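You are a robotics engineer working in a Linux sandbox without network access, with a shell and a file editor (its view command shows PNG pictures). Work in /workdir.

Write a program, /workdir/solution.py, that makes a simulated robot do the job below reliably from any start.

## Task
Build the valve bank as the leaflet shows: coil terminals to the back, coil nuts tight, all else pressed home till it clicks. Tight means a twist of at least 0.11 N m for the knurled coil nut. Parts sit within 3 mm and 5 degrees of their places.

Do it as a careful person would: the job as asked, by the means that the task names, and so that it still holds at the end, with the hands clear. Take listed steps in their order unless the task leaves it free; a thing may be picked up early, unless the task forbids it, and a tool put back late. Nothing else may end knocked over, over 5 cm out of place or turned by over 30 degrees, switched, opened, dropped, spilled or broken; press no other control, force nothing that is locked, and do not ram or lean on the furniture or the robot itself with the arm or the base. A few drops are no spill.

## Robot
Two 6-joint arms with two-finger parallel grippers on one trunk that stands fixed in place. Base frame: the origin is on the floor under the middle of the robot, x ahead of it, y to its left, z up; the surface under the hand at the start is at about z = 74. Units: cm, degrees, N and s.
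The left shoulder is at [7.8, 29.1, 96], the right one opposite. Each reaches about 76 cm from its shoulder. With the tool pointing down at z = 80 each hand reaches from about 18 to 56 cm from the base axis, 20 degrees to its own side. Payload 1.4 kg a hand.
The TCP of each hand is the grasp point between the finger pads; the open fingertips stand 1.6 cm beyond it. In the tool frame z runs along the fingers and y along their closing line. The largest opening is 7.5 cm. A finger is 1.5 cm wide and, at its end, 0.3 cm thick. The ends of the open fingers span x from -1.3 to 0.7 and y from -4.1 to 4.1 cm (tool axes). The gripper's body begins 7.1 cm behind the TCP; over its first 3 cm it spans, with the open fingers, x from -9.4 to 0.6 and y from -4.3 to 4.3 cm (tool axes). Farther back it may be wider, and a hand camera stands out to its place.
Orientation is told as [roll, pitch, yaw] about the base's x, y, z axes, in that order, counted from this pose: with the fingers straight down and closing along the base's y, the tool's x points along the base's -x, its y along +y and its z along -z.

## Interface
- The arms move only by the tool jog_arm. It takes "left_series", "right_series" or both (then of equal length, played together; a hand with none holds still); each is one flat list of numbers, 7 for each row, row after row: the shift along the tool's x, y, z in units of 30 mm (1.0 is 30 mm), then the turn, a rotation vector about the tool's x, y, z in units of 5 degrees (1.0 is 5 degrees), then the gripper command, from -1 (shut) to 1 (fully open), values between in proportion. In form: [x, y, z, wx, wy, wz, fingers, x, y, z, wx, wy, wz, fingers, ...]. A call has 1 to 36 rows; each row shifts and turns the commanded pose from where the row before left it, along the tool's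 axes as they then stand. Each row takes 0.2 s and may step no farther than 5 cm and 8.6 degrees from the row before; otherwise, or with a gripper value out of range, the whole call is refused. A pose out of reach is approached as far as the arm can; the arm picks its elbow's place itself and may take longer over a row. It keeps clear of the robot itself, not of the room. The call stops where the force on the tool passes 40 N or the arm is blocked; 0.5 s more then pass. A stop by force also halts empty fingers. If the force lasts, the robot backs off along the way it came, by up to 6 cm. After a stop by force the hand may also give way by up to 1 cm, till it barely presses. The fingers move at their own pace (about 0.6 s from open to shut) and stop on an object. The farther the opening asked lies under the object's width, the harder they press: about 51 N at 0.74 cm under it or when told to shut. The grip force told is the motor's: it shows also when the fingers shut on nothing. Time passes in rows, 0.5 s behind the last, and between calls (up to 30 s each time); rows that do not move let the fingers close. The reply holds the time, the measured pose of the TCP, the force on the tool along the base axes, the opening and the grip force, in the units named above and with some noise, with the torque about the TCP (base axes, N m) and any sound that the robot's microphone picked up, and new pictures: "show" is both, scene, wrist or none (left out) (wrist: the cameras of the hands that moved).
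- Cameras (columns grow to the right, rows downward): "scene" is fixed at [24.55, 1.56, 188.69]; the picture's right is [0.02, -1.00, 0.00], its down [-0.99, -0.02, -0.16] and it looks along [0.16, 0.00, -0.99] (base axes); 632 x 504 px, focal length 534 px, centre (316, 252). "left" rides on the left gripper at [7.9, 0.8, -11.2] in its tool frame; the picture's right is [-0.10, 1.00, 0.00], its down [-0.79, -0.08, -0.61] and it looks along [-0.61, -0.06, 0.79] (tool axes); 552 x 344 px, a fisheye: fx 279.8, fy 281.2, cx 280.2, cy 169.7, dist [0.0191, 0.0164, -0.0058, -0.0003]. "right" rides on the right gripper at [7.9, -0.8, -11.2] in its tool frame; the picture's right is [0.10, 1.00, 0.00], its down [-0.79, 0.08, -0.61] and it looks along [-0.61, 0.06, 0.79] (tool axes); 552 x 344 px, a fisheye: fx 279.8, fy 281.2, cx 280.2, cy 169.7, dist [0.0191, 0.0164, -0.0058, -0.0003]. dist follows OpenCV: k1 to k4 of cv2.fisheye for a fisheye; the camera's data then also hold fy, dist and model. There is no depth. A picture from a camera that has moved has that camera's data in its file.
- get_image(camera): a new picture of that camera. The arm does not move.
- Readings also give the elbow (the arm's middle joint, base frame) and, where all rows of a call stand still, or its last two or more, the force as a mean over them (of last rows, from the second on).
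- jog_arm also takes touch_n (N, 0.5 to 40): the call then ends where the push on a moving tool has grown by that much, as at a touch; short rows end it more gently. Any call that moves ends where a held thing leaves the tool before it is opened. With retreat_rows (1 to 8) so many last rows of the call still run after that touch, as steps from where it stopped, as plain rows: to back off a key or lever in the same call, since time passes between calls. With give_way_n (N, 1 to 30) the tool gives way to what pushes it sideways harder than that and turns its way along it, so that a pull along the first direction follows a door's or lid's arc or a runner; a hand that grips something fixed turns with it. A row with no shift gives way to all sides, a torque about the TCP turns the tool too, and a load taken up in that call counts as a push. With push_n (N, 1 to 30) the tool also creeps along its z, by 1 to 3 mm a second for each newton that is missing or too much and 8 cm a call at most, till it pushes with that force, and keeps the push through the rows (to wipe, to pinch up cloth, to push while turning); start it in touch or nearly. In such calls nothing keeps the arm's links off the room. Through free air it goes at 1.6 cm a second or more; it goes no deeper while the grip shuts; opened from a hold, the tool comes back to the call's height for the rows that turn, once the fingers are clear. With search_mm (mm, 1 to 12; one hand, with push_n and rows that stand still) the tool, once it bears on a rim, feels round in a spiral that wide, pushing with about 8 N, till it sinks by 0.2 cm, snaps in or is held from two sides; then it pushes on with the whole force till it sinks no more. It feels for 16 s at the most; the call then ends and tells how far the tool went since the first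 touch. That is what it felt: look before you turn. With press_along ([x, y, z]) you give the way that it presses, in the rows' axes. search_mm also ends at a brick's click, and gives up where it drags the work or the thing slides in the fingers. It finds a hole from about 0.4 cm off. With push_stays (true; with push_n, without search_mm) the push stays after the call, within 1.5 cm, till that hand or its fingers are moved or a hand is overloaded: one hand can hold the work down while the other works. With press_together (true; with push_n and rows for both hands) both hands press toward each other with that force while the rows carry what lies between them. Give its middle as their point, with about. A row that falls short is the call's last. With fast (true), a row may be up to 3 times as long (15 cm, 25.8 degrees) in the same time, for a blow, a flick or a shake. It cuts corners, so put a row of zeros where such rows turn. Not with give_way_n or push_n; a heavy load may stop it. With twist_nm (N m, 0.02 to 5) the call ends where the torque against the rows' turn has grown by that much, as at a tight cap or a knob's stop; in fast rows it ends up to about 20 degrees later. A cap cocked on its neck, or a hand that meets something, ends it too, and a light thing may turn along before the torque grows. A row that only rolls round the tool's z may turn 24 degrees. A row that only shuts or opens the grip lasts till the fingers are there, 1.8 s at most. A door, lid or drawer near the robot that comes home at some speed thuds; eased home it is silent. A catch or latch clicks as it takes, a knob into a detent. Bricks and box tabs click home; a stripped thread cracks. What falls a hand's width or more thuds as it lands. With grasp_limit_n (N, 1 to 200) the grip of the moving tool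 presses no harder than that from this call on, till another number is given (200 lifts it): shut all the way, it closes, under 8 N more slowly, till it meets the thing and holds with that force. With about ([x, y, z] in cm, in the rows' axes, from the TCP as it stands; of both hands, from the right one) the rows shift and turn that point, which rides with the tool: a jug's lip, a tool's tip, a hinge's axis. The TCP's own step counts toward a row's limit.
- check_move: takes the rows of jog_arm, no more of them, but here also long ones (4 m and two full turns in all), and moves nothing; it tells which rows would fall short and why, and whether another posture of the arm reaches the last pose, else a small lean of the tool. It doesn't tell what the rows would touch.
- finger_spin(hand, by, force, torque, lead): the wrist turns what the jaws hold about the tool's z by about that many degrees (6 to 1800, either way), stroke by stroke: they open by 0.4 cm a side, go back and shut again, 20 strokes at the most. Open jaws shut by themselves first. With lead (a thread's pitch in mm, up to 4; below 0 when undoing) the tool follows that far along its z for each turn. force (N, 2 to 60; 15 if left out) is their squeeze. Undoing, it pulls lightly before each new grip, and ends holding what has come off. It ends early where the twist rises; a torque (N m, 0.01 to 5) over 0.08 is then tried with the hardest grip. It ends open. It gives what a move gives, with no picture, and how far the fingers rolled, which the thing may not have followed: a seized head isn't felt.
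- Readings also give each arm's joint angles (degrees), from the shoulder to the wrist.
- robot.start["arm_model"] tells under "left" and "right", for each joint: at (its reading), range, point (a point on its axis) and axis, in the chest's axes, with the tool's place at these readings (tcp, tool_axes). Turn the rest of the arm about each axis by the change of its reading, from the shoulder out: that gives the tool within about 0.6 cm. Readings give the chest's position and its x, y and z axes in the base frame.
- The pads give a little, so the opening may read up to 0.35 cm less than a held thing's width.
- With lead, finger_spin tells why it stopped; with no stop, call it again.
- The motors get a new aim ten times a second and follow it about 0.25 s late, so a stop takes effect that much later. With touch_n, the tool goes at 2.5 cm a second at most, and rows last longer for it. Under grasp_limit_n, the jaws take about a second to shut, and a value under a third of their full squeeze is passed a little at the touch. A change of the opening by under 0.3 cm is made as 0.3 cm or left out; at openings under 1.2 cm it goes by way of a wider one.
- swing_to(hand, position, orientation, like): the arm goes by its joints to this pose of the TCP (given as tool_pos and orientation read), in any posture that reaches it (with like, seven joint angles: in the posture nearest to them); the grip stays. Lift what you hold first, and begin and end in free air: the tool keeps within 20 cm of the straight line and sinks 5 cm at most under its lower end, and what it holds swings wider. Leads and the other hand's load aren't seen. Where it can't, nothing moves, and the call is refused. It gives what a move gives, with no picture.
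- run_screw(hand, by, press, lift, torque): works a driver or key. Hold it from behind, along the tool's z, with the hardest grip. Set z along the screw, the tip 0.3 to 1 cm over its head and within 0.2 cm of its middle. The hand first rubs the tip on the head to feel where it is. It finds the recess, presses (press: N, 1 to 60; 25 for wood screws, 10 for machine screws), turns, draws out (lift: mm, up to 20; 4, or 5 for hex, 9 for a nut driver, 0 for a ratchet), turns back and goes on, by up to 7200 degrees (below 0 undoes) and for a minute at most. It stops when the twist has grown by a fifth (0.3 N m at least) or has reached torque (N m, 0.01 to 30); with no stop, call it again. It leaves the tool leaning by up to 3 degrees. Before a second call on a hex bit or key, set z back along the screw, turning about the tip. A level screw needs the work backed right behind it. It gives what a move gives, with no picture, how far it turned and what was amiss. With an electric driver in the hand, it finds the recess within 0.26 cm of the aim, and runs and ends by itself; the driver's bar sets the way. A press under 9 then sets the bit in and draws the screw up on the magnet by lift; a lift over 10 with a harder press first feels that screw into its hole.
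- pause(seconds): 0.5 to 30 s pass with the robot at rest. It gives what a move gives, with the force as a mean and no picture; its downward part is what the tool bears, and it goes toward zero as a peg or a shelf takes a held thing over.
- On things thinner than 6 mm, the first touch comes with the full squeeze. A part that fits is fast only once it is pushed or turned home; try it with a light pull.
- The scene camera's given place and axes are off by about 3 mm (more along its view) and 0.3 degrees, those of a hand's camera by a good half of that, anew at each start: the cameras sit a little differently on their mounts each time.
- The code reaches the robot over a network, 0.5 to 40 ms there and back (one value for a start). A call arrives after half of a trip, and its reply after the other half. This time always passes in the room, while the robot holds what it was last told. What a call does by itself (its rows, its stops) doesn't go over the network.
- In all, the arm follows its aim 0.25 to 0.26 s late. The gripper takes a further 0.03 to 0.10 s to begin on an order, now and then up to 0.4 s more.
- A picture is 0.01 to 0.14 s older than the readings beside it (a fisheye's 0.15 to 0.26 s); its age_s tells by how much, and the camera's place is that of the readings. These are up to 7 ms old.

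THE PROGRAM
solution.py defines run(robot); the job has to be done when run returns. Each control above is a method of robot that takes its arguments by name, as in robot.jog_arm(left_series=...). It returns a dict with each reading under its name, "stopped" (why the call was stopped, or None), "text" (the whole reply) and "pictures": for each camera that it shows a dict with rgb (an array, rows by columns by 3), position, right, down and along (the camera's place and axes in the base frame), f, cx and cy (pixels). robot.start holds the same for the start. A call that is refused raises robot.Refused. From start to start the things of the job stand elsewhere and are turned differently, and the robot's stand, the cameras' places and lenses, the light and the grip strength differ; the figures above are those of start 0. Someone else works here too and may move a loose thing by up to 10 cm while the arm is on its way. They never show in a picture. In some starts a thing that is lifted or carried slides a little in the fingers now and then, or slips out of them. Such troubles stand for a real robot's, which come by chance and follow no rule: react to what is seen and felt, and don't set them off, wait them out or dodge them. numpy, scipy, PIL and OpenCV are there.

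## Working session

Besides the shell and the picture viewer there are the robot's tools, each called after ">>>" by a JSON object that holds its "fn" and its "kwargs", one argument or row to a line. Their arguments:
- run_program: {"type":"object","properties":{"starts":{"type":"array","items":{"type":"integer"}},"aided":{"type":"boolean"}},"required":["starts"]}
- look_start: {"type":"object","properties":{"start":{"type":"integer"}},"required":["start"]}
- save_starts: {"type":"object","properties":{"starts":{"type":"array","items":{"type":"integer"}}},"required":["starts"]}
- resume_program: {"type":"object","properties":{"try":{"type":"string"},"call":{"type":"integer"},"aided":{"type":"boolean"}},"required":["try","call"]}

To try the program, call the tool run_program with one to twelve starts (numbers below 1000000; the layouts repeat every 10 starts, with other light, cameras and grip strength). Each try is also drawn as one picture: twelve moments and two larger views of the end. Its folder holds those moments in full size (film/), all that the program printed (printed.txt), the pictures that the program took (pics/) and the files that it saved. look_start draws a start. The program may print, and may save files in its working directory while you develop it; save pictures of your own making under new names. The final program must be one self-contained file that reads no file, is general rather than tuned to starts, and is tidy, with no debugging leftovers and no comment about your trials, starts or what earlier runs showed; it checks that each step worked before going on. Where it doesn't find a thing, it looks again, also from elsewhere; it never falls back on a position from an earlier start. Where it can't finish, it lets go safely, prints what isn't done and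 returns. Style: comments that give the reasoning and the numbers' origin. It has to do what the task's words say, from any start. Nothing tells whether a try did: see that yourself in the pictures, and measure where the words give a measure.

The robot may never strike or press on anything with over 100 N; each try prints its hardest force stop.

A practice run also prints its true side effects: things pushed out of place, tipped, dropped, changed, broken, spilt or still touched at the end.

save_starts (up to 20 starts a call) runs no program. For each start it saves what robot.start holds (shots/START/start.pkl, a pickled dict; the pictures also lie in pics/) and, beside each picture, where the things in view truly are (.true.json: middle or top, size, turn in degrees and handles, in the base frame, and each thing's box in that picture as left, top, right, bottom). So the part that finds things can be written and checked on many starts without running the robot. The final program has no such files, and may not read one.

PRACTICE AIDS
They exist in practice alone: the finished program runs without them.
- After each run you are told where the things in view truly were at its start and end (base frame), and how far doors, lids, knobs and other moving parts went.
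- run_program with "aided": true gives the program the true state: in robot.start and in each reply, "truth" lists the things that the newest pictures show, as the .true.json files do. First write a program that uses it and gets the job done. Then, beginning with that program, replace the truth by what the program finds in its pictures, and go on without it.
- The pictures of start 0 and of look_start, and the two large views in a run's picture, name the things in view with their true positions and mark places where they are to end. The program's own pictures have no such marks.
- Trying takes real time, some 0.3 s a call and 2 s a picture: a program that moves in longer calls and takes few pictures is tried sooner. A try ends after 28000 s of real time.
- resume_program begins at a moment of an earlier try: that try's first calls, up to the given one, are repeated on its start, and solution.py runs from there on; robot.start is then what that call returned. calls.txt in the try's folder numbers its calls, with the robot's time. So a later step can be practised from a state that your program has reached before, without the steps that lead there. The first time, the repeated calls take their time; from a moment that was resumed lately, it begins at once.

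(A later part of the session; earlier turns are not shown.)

```bash
cd /workdir; for d in runs/040_*; do echo "## $d"; grep "== dropped\|slackened\|squared\|SNAG\|!! .*heard: [^s]" $d/log.txt | cut -c1-190; done; python3 dev/st.py 040_ | fold -w 230
```

```text
## runs/040_start100
SNAG drop Snag('a finger has landed on something') ['attempt', '<lambda>', 'fetch', 'grasp']
== dropped gauge [ 27.96 -12.95  75.95] rest 0 2 yaw 122.36 True [('push-in gauge', [28.5, -12.9, 76.0], -150.0, 90)]
== dropped plate [30.46  3.99 74.89] rest 0 0 yaw 41.84 True [('blanking plate', [31.1, 4.0, 74.9], -48.0, 0)]
== dropped coil [32.29 31.41 75.26] rest 0 0 yaw 61.82 True [('plug-on coil', [33.2, 31.8, 76.0], 151.0, 90), ('green bank valve', [33.7, 29.9, 75.1], -96.0, 90)]
== dropped coil [32.27 20.36 75.07] rest 0 2 yaw 106.98 True [('plug-on coil', [32.9, 20.3, 75.1], -112.0, 90)]
== dropped coil [43.31 40.31 75.27] rest 0 0 yaw -39.27 True [('plug-on coil', [44.0, 40.2, 75.3], -130.0, 0)]
== dropped green valve [33.1 29.9 75.1] rest 1 1 yaw -13.47 True [('plug-on coil', [33.2, 31.8, 76.0], 151.0, 90), ('green bank valve', [33.7, 29.9, 75.1], -96.0, 90)]
SNAG coil on the green valve Snag('the part is not where it was') ['<lambda>', 'place', 'fetch', 'approach']
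    slackened [ 0.06 -0.28  0.2  -0.77  0.09 -0.84] 1.94 
    squared 1.03 [-0.03  0.03  0.11  1.   -0.4  -0.04] 2.18
## runs/040_start103
== dropped gauge [ 28.   -18.2   76.09] rest 0 0 yaw -45.0 False []
== dropped plate [35.15  3.17 75.1 ] rest 0 2 yaw 110.1 True [('blanking plate', [35.3, 3.4, 75.1], -149.0, 90)]
== dropped coil [29.92 -5.59 75.27] rest 0 0 yaw 36.56 True [('push-in gauge', [30.4, -6.6, 76.0], -150.0, 90)]
== dropped coil [40.27  9.34 75.26] rest 0 0 yaw 91.5 True [('plug-on coil', [41.1, 9.2, 75.3], -177.0, 180)]
== dropped coil [43.79 35.17 75.27] rest 0 0 yaw -83.14 True [('plug-on coil', [44.3, 35.4, 75.3], 8.0, 180)]
== dropped green valve [29.97 41.71 77.8 ] rest 1 4 yaw 142.43 True [('green bank valve', [30.4, 42.3, 77.8], 54.0, 90)]
    slackened [-0.07 -0.09  0.16 -1.39 -0.12 -0.22] 1.96 
    squared 0.03 [ 0.01  0.02  0.18 -0.46 -0.07  0.04] 2.16
SNAG gauge Snag('it is nowhere to be seen') ['<lambda>', 'place', 'make_sure', 'hunt']
SNAG gauge Snag('it is nowhere to be seen') ['<lambda>', 'place', 'make_sure', 'hunt']
SNAG gauge Snag('it is nowhere to be seen') ['<lambda>', 'place', 'make_sure', 'hunt']
SNAG gauge Snag('it is nowhere to be seen') ['<lambda>', 'place', 'make_sure', 'hunt']
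SNAG gauge Snag('it is nowhere to be seen') ['<lambda>', 'place', 'make_sure', 'hunt']
SNAG gauge Snag('it is nowhere to be seen') ['<lambda>', 'place', 'make_sure', 'hunt']
## runs/040_start105
   !! ['heard: thud']
== dropped gauge [ 31.   -11.33  76.09] rest 0 0 yaw 30.0 False []
== dropped plate [32.5  11.04 75.1 ] rest 0 1 yaw -63.7 True [('blanking plate', [32.6, 10.4, 75.1], -12.0, 90)]
== dropped coil [23.2  16.96 75.26] rest 0 0 yaw 66.43 False [('plug-on coil', [23.7, 16.2, 75.1], 96.0, 90)]
== dropped coil [28.1  -2.54 75.27] rest 0 0 yaw -58.59 True [('plug-on coil', [28.2, -3.3, 75.3], -149.0, 0)]
== dropped coil [46.45 32.19 75.27] rest 0 0 yaw 36.05 True [('plug-on coil', [47.3, 31.7, 75.1], -93.0, 90)]
== dropped green valve [31.32 33.04 75.1 ] rest 2 2 yaw 55.5 True [('green bank valve', [31.4, 31.8, 76.1], -34.0, 68)]
SNAG green valve Snag('the fingers missed the part') ['<lambda>', 'place', 'fetch', 'grasp']
SNAG green valve Snag('the fingers missed the part') ['<lambda>', 'place', 'fetch', 'grasp']
SNAG green valve Snag('the fingers missed the part') ['<lambda>', 'place', 'fetch', 'grasp']
SNAG green valve Snag('a finger has landed on something') ['<lambda>', 'place', 'fetch', 'grasp']
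SNAG plate Snag('the part slipped out of the fingers') ['fetch', 'set_down', 'travel', 'check_load']
SNAG plate Snag('the part does not find its seat') ['attempt', '<lambda>', 'place', 'insert']
SNAG plate Snag('the part does not find its seat') ['attempt', '<lambda>', 'place', 'insert']
SNAG plate Snag('the part does not find its seat') ['attempt', '<lambda>', 'place', 'insert']
SNAG plate Snag('the part or its seat is not in sight') ['<lambda>', 'place', 'insert', 'offer']
SNAG nut on the blue valve Snag('the part is not where it was') ['<lambda>', 'place', 'fetch', 'approach']
    slackened [ 0.02 -0.02  0.21 -0.51  0.27 -0.6 ] 1.94 
    squared 1.44 [-0.04  0.02  0.12  0.14  0.29 -0.01] 2.18
SNAG gauge Snag('it is nowhere to be seen') ['<lambda>', 'place', 'make_sure', 'hunt']
SNAG gauge Snag('the part is not where it was') ['<lambda>', 'place', 'fetch', 'approach']
## runs/040_start106
== dropped gauge [ 31.   -35.57  76.09] rest 0 0 yaw 0.0 False []
== dropped plate [37.01 13.92 74.9 ] rest 0 0 yaw 137.51 True [('blanking plate', [37.3, 13.6, 74.9], 47.0, 0)]
== dropped coil [32.54 -8.88 75.26] rest 0 0 yaw -48.12 True [('plug-on coil', [32.8, -9.3, 75.3], -138.0, 0)]
== dropped coil [ 35.96 -18.73  75.27] rest 0 3 yaw -27.84 True [('plug-on coil', [36.3, -19.2, 75.3], 64.0, 180)]
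== dropped coil [ 50.67 -39.92  75.26] rest 0 0 yaw -179.26 False [('push-in gauge', [50.9, -40.4, 76.0], 127.0, 90)]
== dropped green valve [32.54  9.37 75.1 ] rest 2 2 yaw 62.88 True [('green bank valve', [32.9, 9.1, 75.1], -27.0, 90)]
SNAG blue valve Snag('a finger has landed on something') ['place', 'bring_forward', 'fetch', 'grasp']
SNAG nut on the blue valve Snag('the part is not on its seat') ['attempt', '<lambda>', 'secure']
    slackened [-0.13  0.27  0.16 -0.16 -0.49 -1.32] 1.93 
    squared 1.03 [-0.13  0.01 -0.29  0.09  0.67  0.1 ] 2.18
   !! ['heard: thud']
SNAG gauge Snag('the part slipped out of the fingers') ['insert', 'offer', 'travel', 'check_load']
SNAG gauge Snag('it is nowhere to be seen') ['<lambda>', 'place', 'make_sure', 'hunt']
SNAG gauge Snag('it is nowhere to be seen') ['<lambda>', 'place', 'make_sure', 'hunt']
SNAG gauge Snag('it is nowhere to be seen') ['<lambda>', 'place', 'make_sure', 'hunt']
SNAG gauge Snag('it is nowhere to be seen') ['<lambda>', 'place', 'make_sure', 'hunt']
SNAG gauge Snag('it is nowhere to be seen') ['<lambda>', 'place', 'make_sure', 'hunt']
SNAG gauge Snag('it is nowhere to be seen') ['<lambda>', 'place', 'make_sure', 'hunt']
## runs/040_start107
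SNAG drop Snag('the part is not where it was') ['attempt', '<lambda>', 'fetch', 'approach']
== dropped gauge [ 35.   -21.87  76.09] rest 0 0 yaw 105.0 False []
== dropped plate [ 33.98 -11.39  74.89] rest 0 0 yaw 47.11 True [('blanking plate', [33.8, -11.6, 74.9], -43.0, 0)]
== dropped coil [60.21 10.54 75.27] rest 0 0 yaw -20.22 True [('plug-on coil', [60.2, 10.3, 75.3], -112.0, 0)]
== dropped coil [60.51 -5.24 75.27] rest 0 0 yaw 36.74 True [('plug-on coil', [60.4, -5.4, 75.3], -53.0, 0)]
== dropped coil [64.97 12.48 75.26] rest 0 0 yaw -3.92 True [('plug-on coil', [64.9, 12.3, 75.3], -94.0, 0)]
== dropped green valve [23.7  22.08 75.1 ] rest 1 1 yaw 92.89 False [('green bank valve', [23.5, 21.9, 75.1], 7.0, 90)]
SNAG green valve Snag('it is nowhere to be seen') ['<lambda>', 'place', 'make_sure', 'hunt']
SNAG green valve Snag('a finger has landed on something') ['<lambda>', 'place', 'fetch', 'grasp']
    slackened [-0.1   0.09  0.33 -0.39  0.22 -1.56] 1.94 
    squared 1.03 [ 0.03  0.08  0.2   0.25 -0.24  0.05] 2.17
## runs/040_start109
== dropped gauge [ 35.   -14.08  76.09] rest 0 0 yaw 105.0 False []
== dropped plate [70.88 26.38 74.89] rest 0 0 yaw 78.52 True [('blanking plate', [71.7, 26.4, 74.9], -10.0, 0)]
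== dropped coil [32.23 19.   75.27] rest 0 0 yaw -75.64 True [('plug-on coil', [32.8, 19.2, 75.3], 19.0, 180)]
== dropped coil [33.78 -2.39 75.26] rest 0 0 yaw 28.75 True [('plug-on coil', [34.4, -2.4, 75.3], -61.0, 0)]
== dropped coil [37.71  7.12 75.27] rest 0 0 yaw -22.61 True [('plug-on coil', [38.2, 7.3, 75.3], -113.0, 0)]
== dropped green valve [28.29  2.98 75.1 ] rest 1 1 yaw 95.29 True [('green bank valve', [28.8, 3.2, 75.1], 73.0, 90)]
    slackened [-0.05  0.08  0.21 -0.5  -0.31 -1.35] 1.95 
    squared 1.03 [-0.06  0.11 -0.02  0.05  0.65  0.23] 2.18
## 040_start100
pre: | stock [('blue': R10 L0 L10 L10 L20 <a finger has l> | blue: R43 L30 L10! | green: L-30 L20! | plate: R10! | coil blue: L10+ | coil green: <is not where i> R40 L-40 L50 L50 L20+ | nut blue: R40+(14) | gauge: L30! | nipple: R
-30s+t
## 040_start103
pre: | stock [('blue': R10 L0 L10 L0 L20 L30 | blue: L10! | green: L-40 L20! | plate: R-20 L-40! | coil blue: L10 L50 L50 L10+ | coil green: L20+ | nut blue: R40+(13) | gauge: <it is nowhere > <it is nowhere > <it is nowhere > <it
 is nowhere > <it is nowhere > <it is nowhere >
## 040_start105
pre: | stock [('blue': L30 L0 L0 L0 L-10 L40 | blue: R20 L10! | green: L10 <fingers missed> L-20 <fingers missed> L10 <fingers missed> <a finger has l> L-20 L-30 L20! | plate: L30 <slipped out of> L30 R-30sxsxsxsxsx <does not find
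 > R-30sxsxsxsxsx <does not find > R-40sxsxsxsxsx <does not find > R50 R-40 <or its seat is> L0 R10! | coil blue: L20+ | coil green: L30+ | nut blue: <is not where i> R30+(17) | gauge: <it is nowhere > <is not where i>
## 040_start106
pre: | stock [('blue': R0 L30 L10 L20 L36 L40 | blue: <a finger has l> R30 R10! | green: R30 R20! | plate: R30! | coil blue: R10+ | coil green: R10+ | nut blue: R20+ <is not on its > R20x+(13) | gauge: R0 R-15 <slipped out of> <it
 is nowhere > <it is nowhere > <it is nowhere > <it is nowhere > <it is nowhere > <it is nowhere >
## 040_start107
pre: | stock [('blue': R20 R20 <is not where i> L40 | blue: R30 R45 R10! | green: <it is nowhere > <a finger has l> L-10 L40 R20! | plate: R10! | coil blue: R10+ | coil green: L50+ | nut blue: R10+(13) | gauge: L28! | nipple: R-30
+t
## 040_start109
pre: | stock [('blue': R10 L0 L10 L20 L40 | blue: drag R30 L30s! | green: L0 R50 R0! | plate: L0 R10! | coil blue: R20+ | coil green: R10+ | nut blue: R20+(13) | gauge: R-40 L40! | nipple: R10 R-30!
```

```bash
cd /workdir; wc -l src/*.py; cat dev/final.sh; cat dev/mk.sh
```

```text
    80 src/a_head.py
   232 src/b_shape.py
   299 src/c_see.py
   395 src/e_arm.py
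   160 src/f_room.py
   253 src/g_plan.py
   650 src/h_hand.py
   448 src/i_job.py
  2517 total
#!/bin/bash
# final.sh [out]: the program without its debugging lines
cd /workdir; cat src/*.py | grep -v '#DEBUG$' > ${1:-solution.py}; python3 -m py_compile ${1:-solution.py}; python3 dev/undef.py ${1:-solution.py}
#!/bin/bash
cd /workdir; cat src/*.py dev/rec.py "$@" > solution.py; python3 -m py_compile solution.py
```

```bash
cd /workdir; cat src/i_job.py
```

```text
# ---------------------------------------------------------------- the job

class Step:
    """One part of the leaflet: its place on the manifold, how deep it goes in (cm), and the steps that it sits on."""

    def __init__(self, name, kind, place, depth, *hosts):
        self.name, self.kind, self.place, self.depth, self.hosts = name, kind, place, depth, hosts
        self.thing, self.offered, self.done, self.tries = None, False, False, 0
        self.fast = kind is COIL_KIND           # whether it has clicked or come tight; a coil only slides on
        self.empty = 0                          # how often the fingers met nothing where the camera saw the part
        # A nut is let go on the tip of its tube, after a first twist of 4 times 15 degrees at least.
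        self.run, self.lift = (4, 0.0) if kind is NUT_KIND else (0, depth)
        self.seat = self.start = self.support = None

    def locate(self, manifold):
        self.seat = manifold @ self.place
        self.start = shift(0, 0, self.depth - self.lift) @ self.seat
        self.support = self.seat[2, 3] + self.depth * (self.kind in PLUGS)


def leaflet_steps():
    """The parts in the leaflet's order."""
    *valves, plate = [Step(kind.name, kind, shift(0.08, y, DECK), PIN) for kind, y in zip(VALVES + [PLATE], STATIONS)]
    coils = [Step("coil on the " + v.name, COIL_KIND, v.place @ shift(TUBE, 0, BODY), TIP - BODY, v) for v in valves]
    nuts = [Step("nut on the " + v.name, NUT_KIND, c.place @ shift(0, 0, COIL), TIP - BODY - COIL, v, c)
            for v, c in zip(valves, coils)]

    def plug(name, kind, port, *hosts):
        stem = kind.solid.pegs[0, 4]
        return Step(name, kind, port @ shift(0, 0, -stem), stem, *hosts)

    stoppers = [plug("stopper in the " + v.name, STOPPER, v.place @ shift(FRONT_PORT, 0, BODY), v) for v in valves[2:]]
    # In each pair of end ports the back one comes first, since the hand comes in from the front.
    names, kinds = ("back silencer", "front silencer", "gauge", "nipple"), (SILENCER, SILENCER, GAUGE, NIPPLE)
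    ends = [plug(name, kind, shift(*port, DECK)) for name, kind, port in zip(names, kinds, END_PORTS)]
    return valves + [plate] + coils + nuts + stoppers + ends


class Job:
    """Works through the leaflet. One hand works at a time, while the other waits at the side."""

    def __init__(self, robot):
        self.robot, self.steps, self.bench = robot, leaflet_steps(), None
        self.hands = [Hand(robot, side) for side in ("left", "right")]
        self.cleared = []           # spots from which a part was to be moved early
        self.suspects = []          # steps whose part may be the one that was heard to pop out
        self.unsure = False         # whether a mishap calls for a new look at everything
        for hand in self.hands:
            hand.reset_aim()

    def use(self, hand):
        self.hands[hand is self.hands[0]].park()
        if not hand.calibrated:
            hand.calibrate()
        return hand

    def handiest(self, price_for):
        """The hand with the lowest price, or the one that is already out if it is nearly as good."""
        prices = [price_for(hand)[0] + 3 * (abs(hand.q[0]) > PARK[0] - 6) for hand in self.hands]
        if min(prices) == np.inf:
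            raise Snag("neither hand can get there")
        return self.use(self.hands[np.argmin(prices)])

    # -- finding

    def survey(self):
        for hand in self.hands:
            hand.park()
        data = self.robot.get_image(camera="scene")
        REC.append(dict(tag='survey',t=self.hands[0].reply['time'],side='scene',pic=small(data['pictures']['scene']),truth=data.get('truth'))); log('    look',len(REC)-1,'survey') #DEBUG
        picture, arms = Picture(data["pictures"]["scene"]), [limb for hand in self.hands for limb in hand.silhouette()]
        if self.bench is None:
            self.bench = Bench(picture, arms)
            for hand in self.hands:
                hand.bench = self.bench
                hand.expect(picture, self.bench.manifold.middle)
            for step in self.steps:
                step.locate(self.bench.manifold.pose)
        self.bench.survey(picture, arms, [step.kind for step in self.steps if not step.thing])

    def hunt(self, kind):
        """Seeks a part that the scene camera does not show clearly with the hand cameras.

        First come the likely spots on the open bench, then all of the bench, then the spots on and by other things.
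        """
        bench, (x, y, _) = self.bench, self.bench.manifold.middle
        likely, doubtful = [[(spot, 7, 0) for spot in spots] for spots in bench.suspects(kind)]
        # The strip right behind the bank shows only from the side.
        behind = [(np.array([x + 8, y + 9 * side, TABLE]), 10, -75 * side) for side in (1, -1)]
        grid = [(np.array([ahead, across, TABLE]), 12, 0) for ahead in (48, 62, 35) for across in (8, -8, 28, -28, 46, -46)]
        for spot, reach, yaw in likely + behind + grid + doubtful:
            hand = self.use(min(self.hands, key=lambda h: norm(h.base - spot)))
            TAG[0]='hunt '+kind.name #DEBUG
            with contextlib.suppress(Snag):
                finder = Finder(hand.view(spot, 11 if reach < 10 else 15, yaw, 10), hand.others(), bench.covers)
                paints = {kind.paint, "steel" if kind is NUT_KIND else kind.paint}
                seeds = [spot] * (reach < 10) + [seed for paint in sorted(paints) for seed in finder.seeds(kind, paint, spot, reach)[:2]]
                for _, _, place in sorted((bench.search(finder, kind, seed, 2.5) for seed in seeds), key=lambda f: -f[0])[:2]:
                    place, sureness = finder.identify(Thing(kind, place), 1.0, underside(kind, place))
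                    thing = Thing(kind, place)
                    log('   seen',kind.name,place is not None and thing.middle,sureness) #DEBUG
                    if sureness and sureness > 0.8 * bench.proof_needed(thing, place) and bench.is_new(thing, 2) and self.confirm(thing):
                        say('== hunted',kind.name,thing.middle,kind.rest_of(thing.pose),sureness) #DEBUG
                        return bench.loose.append(thing)
        bench.mirages = [thing for thing in bench.mirages if thing.kind is not kind]
        raise Snag("it is nowhere to be seen")

    def make_sure(self, kind, count):
        """Has a close look at the parts of a kind that showed faintly, and hunts for more till there are so many."""
        for thing in self.bench.at_hand(kind):
            if thing.faint:
                self.confirm(thing)
        while len(self.bench.at_hand(kind)) < count:
            self.hunt(kind)

    def take_stock(self, kind):
        """Makes sure of all parts of a kind before any is moved, since one that is overlooked would get in the way."""
        bench, wanted = self.bench, [kind for step in self.steps if step.kind is kind]
        # The bigger parts are settled by now, so the picture is read for this kind once more.
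        bench.loose = [thing for thing in bench.loose if thing.kind is not kind]
        bench.seek(wanted)
        self.make_sure(kind, len(wanted))

    # -- fetching

    def confirm(self, thing):
        """Looks at a part from where the camera sees it best; if it is not there, it was moved or was a glint or a shadow."""
        hand = self.use(min(self.hands, key=lambda h: norm(h.base - thing.middle)))
        TAG[0]='confirm '+thing.kind.name #DEBUG
        seen = False
        for yaw in (0, 40, -40):
            with contextlib.suppress(Snag):
                seen |= hand.sight(hand.view(thing.middle, 10, yaw, 15), thing, strict=True)
            if seen and not thing.vague:
                break
        thing.vague = thing.faint = False
        if not seen:
            self.bench.mirages.append(thing)
            self.bench.loose = [other for other in self.bench.loose if other is not thing]
        say('   confirm',thing.kind.name,thing.middle,seen) #DEBUG
        return seen

    def approach(self, plan, aside, limit):
        """Brings a hand over the part and has a close look, till the best grip is the one that the hand is set for."""
        thing, hand = plan.thing, None

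        def favour(picks):
            price = self.bench.shunned(picks.tool)
            if hand is None:
                return price
            change = 1.5 * (picks.arm != self.hands.index(hand)) + np.minimum(norm(turn_of(inverse(hand.tool) @ picks.tool)) / 20, 2)
            # Each look shifts the prices a little, so changing the grip yet again gets dearer.
            return price + change * max(5 * (looks - 1), 1)

        for looks in range(6):
            choice = plan.choose(favour, aside, limit)
            if choice is None:
                return None
            picks, best, _ = choice
            tool = picks.tool[best]
            say('   pick',thing.kind.name,'LR'[picks.arm[best]],thing.middle,'lean',np.degrees(np.arcsin(-tool[2,0])),'yaw',np.degrees(np.arctan2(-tool[0,1],tool[1,1])),'w',plan.grips.widths[picks.grip[best]],'$',picks.price[best],plan.total,choice[2],picks.skewed[best],quiet=True) #DEBUG
            if hand is self.hands[picks.arm[best]] and norm(turn_of(inverse(hand.tool) @ tool)) < 20:
                return choice
            hand = self.use(self.hands[picks.arm[best]])
            self.bench.failed.append(tool)
            hand.hover(tool, 4.5, 7.5)
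            TAG[0]='pick '+thing.kind.name #DEBUG
            seen = hand.sight(hand.look(), thing)
            if seen:
                self.bench.failed.pop()
            if thing.vague or not seen:
                hand = None
                if not self.confirm(thing):
                    raise Snag("the part is not where it was")
        raise Snag("the looks at the part do not agree")

    def fetch(self, thing, step, aside=False, limit=13):
        """Picks a part up, setting it down and gripping it anew until a hand holds it as its seat needs.

        With aside it is only taken to a free spot. Gives the hand, or None if all grips cost more than the limit.
        """
        plan = Plan(self.bench, self.hands, thing, step)
        for _ in range(6):
            choice = self.approach(plan, aside, limit)
            if choice is None:
                return None
            picks, best, home = choice
            hand, grip = self.hands[picks.arm[best]], picks.grip[best]
            self.bench.failed.append(picks.tool[best])
            point, width = carry(picks.places[picks.place[best]], plan.grips.points[grip]), plan.grips.widths[grip]
            # If the grip fails, the part will need a close look again.
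            thing.faint = True
            holds = hand.grasp(thing, picks.tool[best], point, width, picks.widest(hand, best, width))
            thing.faint = False
            self.bench.failed.pop()
            if not holds:
                continue
            if home:
                return hand
            TAG[0]='put' #DEBUG
            stop = plan.stops.best(picks.arm[best], grip, plan.onward)
            hand.set_down(plan.stops.places[plan.stops.place[stop]], plan.stops.tool[stop], plan.stops.gap[stop])
            if aside:
                return hand
        raise Snag("no grip suits the seat")

    def step_for(self, kind):
        return next(step for step in self.steps if step.kind is kind and not step.thing)

    def awkward(self, thing):
        """Whether a part has fallen on the bank, or lies behind it where it will be hard to get at once that has grown."""
        x, y, z = carry(inverse(self.bench.manifold.pose), thing.middle)
        if sum(norm(thing.middle - spot) < 1.5 for spot in self.cleared) > 2 or not -5 < x < 25:
            return False
        if x < 5:
            return z > DECK
        last = max(k for k, step in enumerate(self.steps) if step.kind is thing.kind)
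        others, bank = self.bench.things(thing), [Thing(step.kind, step.seat) for step in self.steps[:last] if not step.thing]
        later = pick_price(self.hands, others + bank, thing)
        log('   later',thing.kind.name,thing.middle,later) #DEBUG
        return later > 7 and later >= pick_price(self.hands, others, thing) + 1.5

    def bring_forward(self):
        """Moves such parts to a free spot first."""
        while len(self.cleared) < 30 and (thing := next(filter(self.awkward, self.bench.loose), None)):
            say('== early',thing.kind.name,thing.middle) #DEBUG
            if thing.faint:
                self.confirm(thing)
                continue
            self.cleared.append(thing.middle)
            if not self.fetch(thing, self.step_for(thing.kind), aside=True):
                self.make_way(thing)

    def best_drag(self, thing, others):
        """The cheapest way to drag a part to where a hand can take it: the price of both, the hand, its pose, the way and the force."""
        points, best = carry(thing.pose, thing.kind.solid.points), (40.0, None, None, None, None)
        level, heights, ways = points[:, 2].min(), height_map(others), []
        for length, ahead in itertools.product((6, 10, 16), spin(EZ, ROUND)[:, :3, 0]):
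            # The fingers start 1 cm off and the soft arm trails its command, so the part gets some 2 cm less far.
            way, end = length * ahead, (length - 2) * ahead
            swath = heights[cells(points + np.linspace(0.05, 1.0, 16)[:, None, None] * way)] > level + 0.1
            # A part on the bank may brush what stands there, but it has to end on the bare bench, far from the edge.
            if (swath.mean() <= 0.1 * (level > TABLE + 1) and heights[cells(points + end)].max() < TABLE + 0.1
                    and self.bench.covers(thing.middle + way + 12 * ahead)):
                there = Thing(thing.kind, shift(end + (TABLE - level) * EZ) @ thing.pose)
                # Where it still cannot be taken, getting it nearer to a shoulder is progress too.
                nearer = max(min(norm((there.middle - hand.base)[:2]) for hand in self.hands) - 40, 16)
                ways.append((min(pick_price(self.hands, others, there), nearer) + 0.3 * length, way))
        space = Space(others, level)
        for (price, way), hand in itertools.product(sorted(ways, key=lambda w: w[0]), self.hands):
            if price + 1 < best[0] and norm((thing.middle - hand.base)[:2]) < 76:
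                more, tool, force = hand.drag_pose(space, thing, way)
                best = (price + more, hand, tool, way, force) if price + more < best[0] else best
        return best

    def make_way(self, thing):
        """For a part that is hard to take: moves a neighbour that is in the way, drags it clear, or else makes do."""
        if not self.confirm(thing):
            raise Snag("the part is not where it was")
        price, hand, tool, way, force = self.best_drag(thing, self.bench.things(thing))
        bold = pick_price(self.hands, self.bench.things(thing), thing, True)
        say('== hard',thing.kind.name,thing.middle,price,bold,way) #DEBUG
        for other in sorted(self.bench.loose, key=lambda t: norm(t.middle - thing.middle))[1:4]:
            without = self.bench.things(thing, other)
            eased = min(pick_price(self.hands, without, thing, True), self.best_drag(thing, without)[0])
            if eased + 4 <= min(price, bold) and norm(other.middle - thing.middle) < 15:
                say('== blocker',other.kind.name,other.middle,eased) #DEBUG
                if self.fetch(other, self.step_for(other.kind), aside=True):
                    return
        if hand and price < bold + 8:
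            TAG[0]='drag'; say('== drag',thing.kind.name,thing.middle,way,'lean',np.degrees(np.arccos(-tool[2,2])),tool[:3,:3].ravel()) #DEBUG
            self.use(hand).drag(thing, tool, way, force)
            thing.pose, thing.faint = resting(thing.kind, shift(way - 2 * unit(way)) @ thing.pose, TABLE), True
            count = len(self.bench.at_hand(thing.kind))
            self.survey()
            self.make_sure(thing.kind, count)
        elif not self.fetch(thing, self.step_for(thing.kind), aside=True, limit=99):
            raise Snag("no hand can take it")

    # -- building

    def place(self, step):
        """Fetches a step's part and puts it on its seat; gives the hand and whether it clicked."""
        # One that was lost on its way in may have dropped onto its seat, or have stuck in it.
        if step.offered and self.check(step) is not None:
            step.thing = Thing(step.kind, step.seat)
            self.bench.loose = [thing for thing in self.bench.loose if norm(thing.middle - step.thing.middle) > 2]
            self.bench.built.append(step.thing)
            say('== adopted',step.name) #DEBUG
            return None, False
        for _ in range(5):
            if not self.bench.at_hand(step.kind):
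                self.survey()
            self.make_sure(step.kind, 1)
            self.bring_forward()
            things = sorted(self.bench.at_hand(step.kind), key=lambda t: norm(t.middle - step.seat[:3, 3])
                            + 30 * sum(norm(t.middle - tool[:3, 3]) < 3 for tool in self.bench.failed))
            for thing in things:
                hand = self.fetch(thing, step)
                if hand:
                    TAG[0]='insert '+step.name #DEBUG
                    step.offered = True
                    return hand, hand.insert(step)
            if things:
                self.make_way(things[0])
        raise Snag("no hand can take it")

    def check(self, step, hand=None):
        """Measures how far a part is off its seat, from where a hand is or else from other sides; None if it is gone."""
        TAG[0]='check '+step.name #DEBUG
        off = hand.see_fitted(hand.look(), step) if hand else None
        for yaw in (0, 35, -35):
            if off is None:
                hand = self.use(self.hands[int(step.seat[1, 3] < 0)])
                off = hand.see_fitted(hand.view(step.seat[:3, 3], 8, yaw, 25), step)
        say('    off',step.name,off,[x[1:] for x in truths(hand.reply,carry(step.seat,step.kind.solid.middle),1.5) if step.kind.name.split()[0] in x[0]]) #DEBUG
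        return off

    def secure(self, step, hand=None, clicked=False):
        """Sees to it that a part that is on its seat is home, or tight."""
        for pushes in range(9):
            off = self.check(step, hand)
            if off is None and step.hosts and not self.upright(step.hosts[0]):
                step.fast |= clicked
                raise Snag("its valve leans")
            # One that still stands far proud after three pushes has missed its hole, and counts as loose again.
            if not clicked and (off is None or pushes > 2 and off[2] > 0.6 and not step.fast):
                self.bench.built.remove(step.thing)
                step.thing, step.offered, step.fast = None, off is None, step.kind is COIL_KIND
                for other in self.steps:
                    other.done &= step not in other.hosts
                raise Snag("the part is not on its seat")
            high = 0 if off is None else off[2]
            step.fast |= clicked
            if step.kind in (COIL_KIND, NUT_KIND):
                if step.fast and high < 0.3:
                    return
            # A part looks flush 1 mm before its click, so it is pushed on from other sides till that is heard.
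            # One that has clicked earlier may well be home still; then two pushes change nothing.
            elif clicked or high < 0.6 and pushes >= (2 if step.fast else 8):
                return
            if step.kind is NUT_KIND:
                hand, clicked = self.handiest(lambda h: h.stroke_pose(step)), True
                TAG[0]='screw' #DEBUG
                hand.tighten(step, high)
            else:
                hand = self.handiest(lambda h: h.tap_pose(step))
                TAG[0]='tap' #DEBUG
                clicked = hand.tap(step)
        raise Snag("the part does not go home")

    def upright(self, valve):
        """Whether a valve stands straight. It can be left leaning after its click; from 2 degrees on it is pressed down again."""
        hand = self.use(self.hands[int(valve.seat[1, 3] < 0)])
        TAG[0]='inspect' #DEBUG
        things = [step.thing for step in self.steps if step.thing and valve in (step, *step.hosts)]
        valve.done = hand.see_tilt(hand.view(valve.seat[:3, 3], 11, 0, 25), valve, things) < 2
        return valve.done

    def inspect(self):
        for step in self.steps:
            if step.kind in VALVES and step.done:
                self.upright(step)

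    def recover(self):
        """Empties the hands and has a new look at the bench."""
        for hand in self.hands:
            try:
                hand.check_load()
                if hand.thing:
                    hand.put_away()
            except Snag:
                if hand.thing:
                    hand.let_go(0.7)
        self.survey()

    def attempt(self, name, tries, action):
        """Tries an action, with a fresh look after each mishap; tells whether it worked."""
        for _ in range(tries):
            try:
                if self.unsure:
                    self.recover()
                self.unsure = True
                action()
                self.unsure = False
                return True
            except (Snag, self.robot.Refused, ValueError, IndexError) as snag:
                print(f"{name}: {snag}")
                log('SNAG',name,repr(snag),[f.name for f in __import__('traceback').extract_tb(snag.__traceback__)][-4:]) #DEBUG
        return False

    def push_fits(self):
        return [step for step in self.steps if step.fast and step.kind not in (COIL_KIND, NUT_KIND)]

    def popped(self):
        """Whether a part that had clicked home is out again, by the count of all clicks and pops."""
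        return sum(hand.clicks for hand in self.hands) < len(self.push_fits())

    def next_step(self):
        """The first step that is left. One that has failed 8 times waits till the end, and gets 4 more tries then."""
        # A part that is 1 mm out does not show it, so the parts are pressed in turn, from the pop outward, till one clicks.
        for hand in self.hands:
            if hand.pop is not None:
                self.suspects = sorted(self.push_fits(), key=lambda step: norm((step.seat[:3, 3] - hand.pop)[:2]))
                hand.pop = None
        if self.suspects and self.popped() and all(step.done for step in self.push_fits()):
            self.suspects.pop(0).done = False
        left = [step for step in self.steps if not step.done and step.tries < 12 and all(host.done for host in step.hosts)]
        return min(left, key=lambda step: step.tries // 8, default=None)

    def work(self):
        while step := self.next_step():
            if SKIP(step): step.tries=99; continue #DEBUG
            if not step.tries: say('=====',step.name,self.hands[0].reply['time'],self.hands[1].reply['time'],round(time.time()-T0)); dump() #DEBUG
            step.tries += 1
            step.done = self.attempt(step.name, 1, lambda: self.secure(step, *([] if step.thing else self.place(step))))
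            if step.hosts and step.hosts[0].done and not step.done:
                self.attempt(step.hosts[0].name, 1, lambda: self.upright(step.hosts[0]))

    def build(self):
        if not self.attempt("survey", 3, self.survey):
            return
        # Plans count on each arm's true reach, so both are calibrated first.
        for hand in self.hands[::-1]:
            self.attempt("calibration", 2, lambda: self.use(hand))
        for kind in PARTS:
            self.attempt(kind.name, 1, lambda: self.take_stock(kind))
        say('===== stock',[(t.kind.name,t.middle[:2].round(1).tolist(),t.kind.rest_of(t.pose)) for t in self.bench.loose],self.bench.manifold.middle,[h.errors[15:18] for h in self.hands]); pickle.dump([(t.kind.name,t.pose) for t in self.bench.things()],open('map.pkl','wb')) #DEBUG
        for _ in range(3):
            self.work()
            self.attempt("last look", 2, self.inspect)
            if not self.next_step():
                break


def run(robot):
    job = Job(robot)
    try:
        job.build()
    finally:
        dump() #DEBUG
        for hand in job.hands:
            job.attempt("clearing the hands", 2, hand.park)
    missing = [step.name + " (no click heard)" * step.done for step in job.steps if not (step.done and step.fast)]
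    missing += ["a part that has popped out"] * job.popped()
    print("Not done: " + ", ".join(missing) if missing else "The valve bank is built.")
```

```bash
cd /workdir; cat src/f_room.py
```

```text
# ---------------------------------------------------------------- the bench
CELL, CORNER, CELLS = 0.2, np.array([-10.0, -110.0]), (550, 1000)      # the height map's grid
# What a part may lie on: the bench, the manifold's foot, the rack, the deck, the plate and a valve.
LEVELS = TABLE + np.array([0, 0.6, 2.0, DECK, DECK + 1.8, DECK + BODY])


def cells(points):
    index = np.clip((points[..., :2] - CORNER) / CELL + 0.5, 0, np.array(CELLS) - 1).astype(int)
    return index[..., 0], index[..., 1]


def height_map(things):
    """The top of the bench and of these things, cell by cell."""
    out = np.full(CELLS, TABLE, np.float32)
    for thing in things:
        rim = cells(carry(thing.pose, thing.kind.solid.points))
        i, j = np.mgrid[rim[0].min():rim[0].max() + 1, rim[1].min():rim[1].max() + 1].reshape(2, -1)
        eyes = np.column_stack([CORNER[0] + i * CELL, CORNER[1] + j * CELL, np.full(len(i), 150.0)])
        drop = thing.kind.solid.cast(carry(inverse(thing.pose), eyes), np.tile(-thing.pose[2, :3], (len(i), 1)))[0]
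        out[i, j] = np.maximum(out[i, j], 150 - drop)
    return out


def widened(heights, margin):
    size = 2 * int(round(margin / CELL)) + 1
    return cv2.dilate(heights, cv2.getStructuringElement(cv2.MORPH_ELLIPSE, (size, size)))


class Thing:
    """Something on the bench, with its best known pose."""

    def __init__(self, kind, place, faint=False):
        self.kind, self.pose, self.faint = kind, place, faint
        self.vague = kind is STOPPER            # whether a close look has yet to show where its stem points

    @property
    def middle(self):
        return carry(self.pose, self.kind.solid.middle)


def shapes(things):
    return [(thing.kind.solid, thing.pose) for thing in things]


class Bench:
    """What lies where. The manifold, as the scene camera first shows it, fixes the frame for both arms."""

    def __init__(self, picture, arms):
        # The bench is 80 by 120 cm, with the manifold near its middle and square to it.
        finder = Finder(picture, arms, lambda p: (np.abs(p[..., 0] - 54) < 36) & (np.abs(p[..., 1] + 8) < 50))
        _, match, place = finder.search(MANIFOLD, (50, -8), 20, yaws=np.arange(-15, 16, 3))
        for _ in range(2):
            fit = Fit(picture, [(MANIFOLD.solid, place)], arms, place[:3, 3], spread(1, 1, 0.01, 0.01, 0.01, 3), reach=8)
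            place = fit.motion @ place
        if match < 1 or fit.share < 0.5:
            raise Snag("the manifold is not in sight")
        self.manifold, self.centre = Thing(MANIFOLD, place), place[:3, 3] + [4, 0, 0]
        self.fixed, self.built, self.loose = [self.manifold], [], []
        self.finder, self.arms, self.floor = finder, arms, height_map(self.fixed)
        self.mirages = []           # parts that a close look did not bear out
        self.failed = []            # tool poses at which a grip or a drag went wrong

    def covers(self, points):
        """Whether points lie over the bench, short of the 83 cm that no fingertip gets beyond."""
        return (18 < points[..., 0]) & (points[..., 0] < 83) & (np.abs(points[..., 1] - self.manifold.pose[1, 3]) < 59)

    def things(self, *but):
        return [thing for thing in self.fixed + self.built + self.loose if thing not in but]

    def at_hand(self, kind):
        return [thing for thing in self.loose if thing.kind is kind]

    def is_new(self, thing, chances=1):
        """Whether no such part is known here, nor has been looked for in vain so often."""
        known, missed = [sum(t.kind is thing.kind and norm(t.middle - thing.middle) < 1.7 for t in things)
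                         for things in (self.things(), self.mirages)]
        return not known and missed < chances

    def proof_needed(self, thing, place):
        """The sureness that bears a part out at a place: the edges and shadows of other things reach 0.4, the bare bench 0.1."""
        crowded = widened(height_map(self.things(thing)), 2.6)[cells(carry(place, thing.kind.solid.middle))] > TABLE
        return 0.45 if crowded else 0.18

    def shunned(self, tools):
        """A price for tool poses like those that went wrong before."""
        return sum(4.0 * (norm(tools[..., :3, 3] - tool[:3, 3]) < 3) * (norm(turn_of(inverse(tool) @ tools)) < 25) for tool in self.failed)

    def free_spots(self, thing, count):
        """Well spread spots near the robot, and well inside the bench, where a part can be set down with the most room."""
        free = ndimage.distance_transform_edt(height_map(self.things(thing)) < TABLE + 0.1) * CELL - thing.kind.solid.radius
        across = np.arange(-45, 46.0) + self.manifold.pose[1, 3]
        spots = np.stack(np.meshgrid(np.arange(28, 45.0), across, [TABLE]), axis=-1).reshape(-1, 3)
        room, out = free[cells(spots)], []
        merit = np.where(room > 0.8, np.minimum(room, 5) - np.abs(spots - [36, 0, 0]) @ [0.05, 0.03, 0], -np.inf)
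        while len(out) < count and merit.max() > -np.inf:
            out.append(spots[merit.argmax()])
            merit[norm(spots - out[-1]) < 7] = -np.inf
        return np.array(out)

    def search(self, finder, kind, seed, reach):
        """As Finder.search, on the bench and on whatever else along the line of sight to a seed could bear a part."""
        found, ray = [], finder.eye - seed
        for level in LEVELS[:1 if kind is RACK else None]:
            spot = seed + ray * (level - TABLE) / ray[2]
            if level == TABLE or (np.abs(self.floor[cells(lattice(spot, 1.5, 0.75))] - level) < 0.15).any():
                score, match, place = finder.search(kind, spot, reach, level=level)
                borne = kind is RACK or abs(self.floor[cells(carry(place, kind.solid.middle))] - level) < 0.2
                found.append((score * (1 if borne else 0.6), match, place))
        return max(found, key=lambda f: f[0])

    def candidates(self, kind, count):
        """What the last survey's picture shows that is most like so many things of a kind: match and thing, best first."""
        finder, found = self.finder, []
        finder.known = shapes(self.things()) + self.arms
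        for spot in finder.seeds(kind, kind.paint, self.centre, 60)[:5 * count + 2] if count > 0 else []:
            # A seed's height is known to 0.7 cm, which counts the more, the lower the camera looks.
            ray = spot - finder.eye
            found.append(self.search(finder, kind, spot, 1 + kind.solid.radius / 3 - 0.7 * norm(ray[:2]) / ray[2]))
        # True parts mostly match by over 2; seen from less than 35 degrees above the bench, anything may.
        return [(match, Thing(kind, place, faint=match < 2 or unit(finder.eye - place[:3, 3])[2] < 0.57))
                for _, match, place in sorted(found, key=lambda f: -f[0])]

    def settled(self, thing):
        """The thing, moved to where its outline shows in the last survey's picture."""
        slack = spread(0.3, 0.3, 0.01, 0.01, 0.01, 4)
        thing.pose = Fit(self.finder.picture, shapes([thing]), self.finder.known, thing.middle, slack, 4, 1.5).motion @ thing.pose
        return thing

    def seek(self, wanted, before=()):
        """Finds what is missing of the wanted kinds: clear matches first, then parts that were seen before, then faint ones."""
        for least, kind in itertools.product((1.25, 0.35), filter(wanted.count, PARTS)):
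            # The bank's shaded channels and glints mimic parts with a match of up to 1.5.
            found = [thing for match, thing in self.candidates(kind, wanted.count(kind) - len(self.at_hand(kind)))
                     if match > (least if self.floor[cells(thing.middle)] == TABLE else 1.7)]
            # From afar a nut looks the same either way up, so one that was seen upside down is kept as it was.
            known = [t for t in before if t.kind is kind]
            overturned = [t for t in known if kind is NUT_KIND and t.pose[2, 2] < -0.9]
            for thing in overturned + [t for t in found if not t.faint] + known + found:
                if len(self.at_hand(kind)) < wanted.count(kind) and self.is_new(thing):
                    log('   found',kind.name,thing.middle,'kept' if thing in before else 'faint' if thing.faint else 'clear',kind.rest_of(thing.pose)) #DEBUG
                    self.loose.append(thing if thing in before else self.settled(thing))

    def survey(self, picture, arms, wanted):
        """Finds the leaflet, the rack and the wanted kinds anew."""
        self.finder, self.arms = Finder(picture, shapes([self.manifold] + self.built) + arms, self.covers), arms
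        leaflet = self.finder.search(LEAFLET, self.centre + [25, 0, 0], 16, yaws=np.arange(-12, 13, 3))[2]
        before, self.loose = self.loose, []
        self.fixed = [self.manifold, Thing(LEAFLET, leaflet), Thing(PLATFORM, np.eye(4))]
        self.fixed += [self.settled(rack) for match, rack in self.candidates(RACK, 1)[:1] if match > 0.35]
        self.floor = height_map([t for t in self.fixed + self.built if t.kind in (MANIFOLD, RACK, PLATE, *VALVES)])
        self.seek(wanted, before)

    def suspects(self, kind):
        """Spots where the last survey shows something like a part: a list for the open bench, and one for the rest."""
        paint = "steel" if kind is NUT_KIND else kind.paint             # a nut on its edge shows no hole
        self.finder.known = shapes(self.things()) + self.arms
        spots = self.finder.seeds(kind, paint, self.centre, 60)
        taken = widened(height_map(self.things()), 0.8) > TABLE
        return [[spot for spot in spots if taken[cells(spot)] == near][:6] for near in (False, True)]
```

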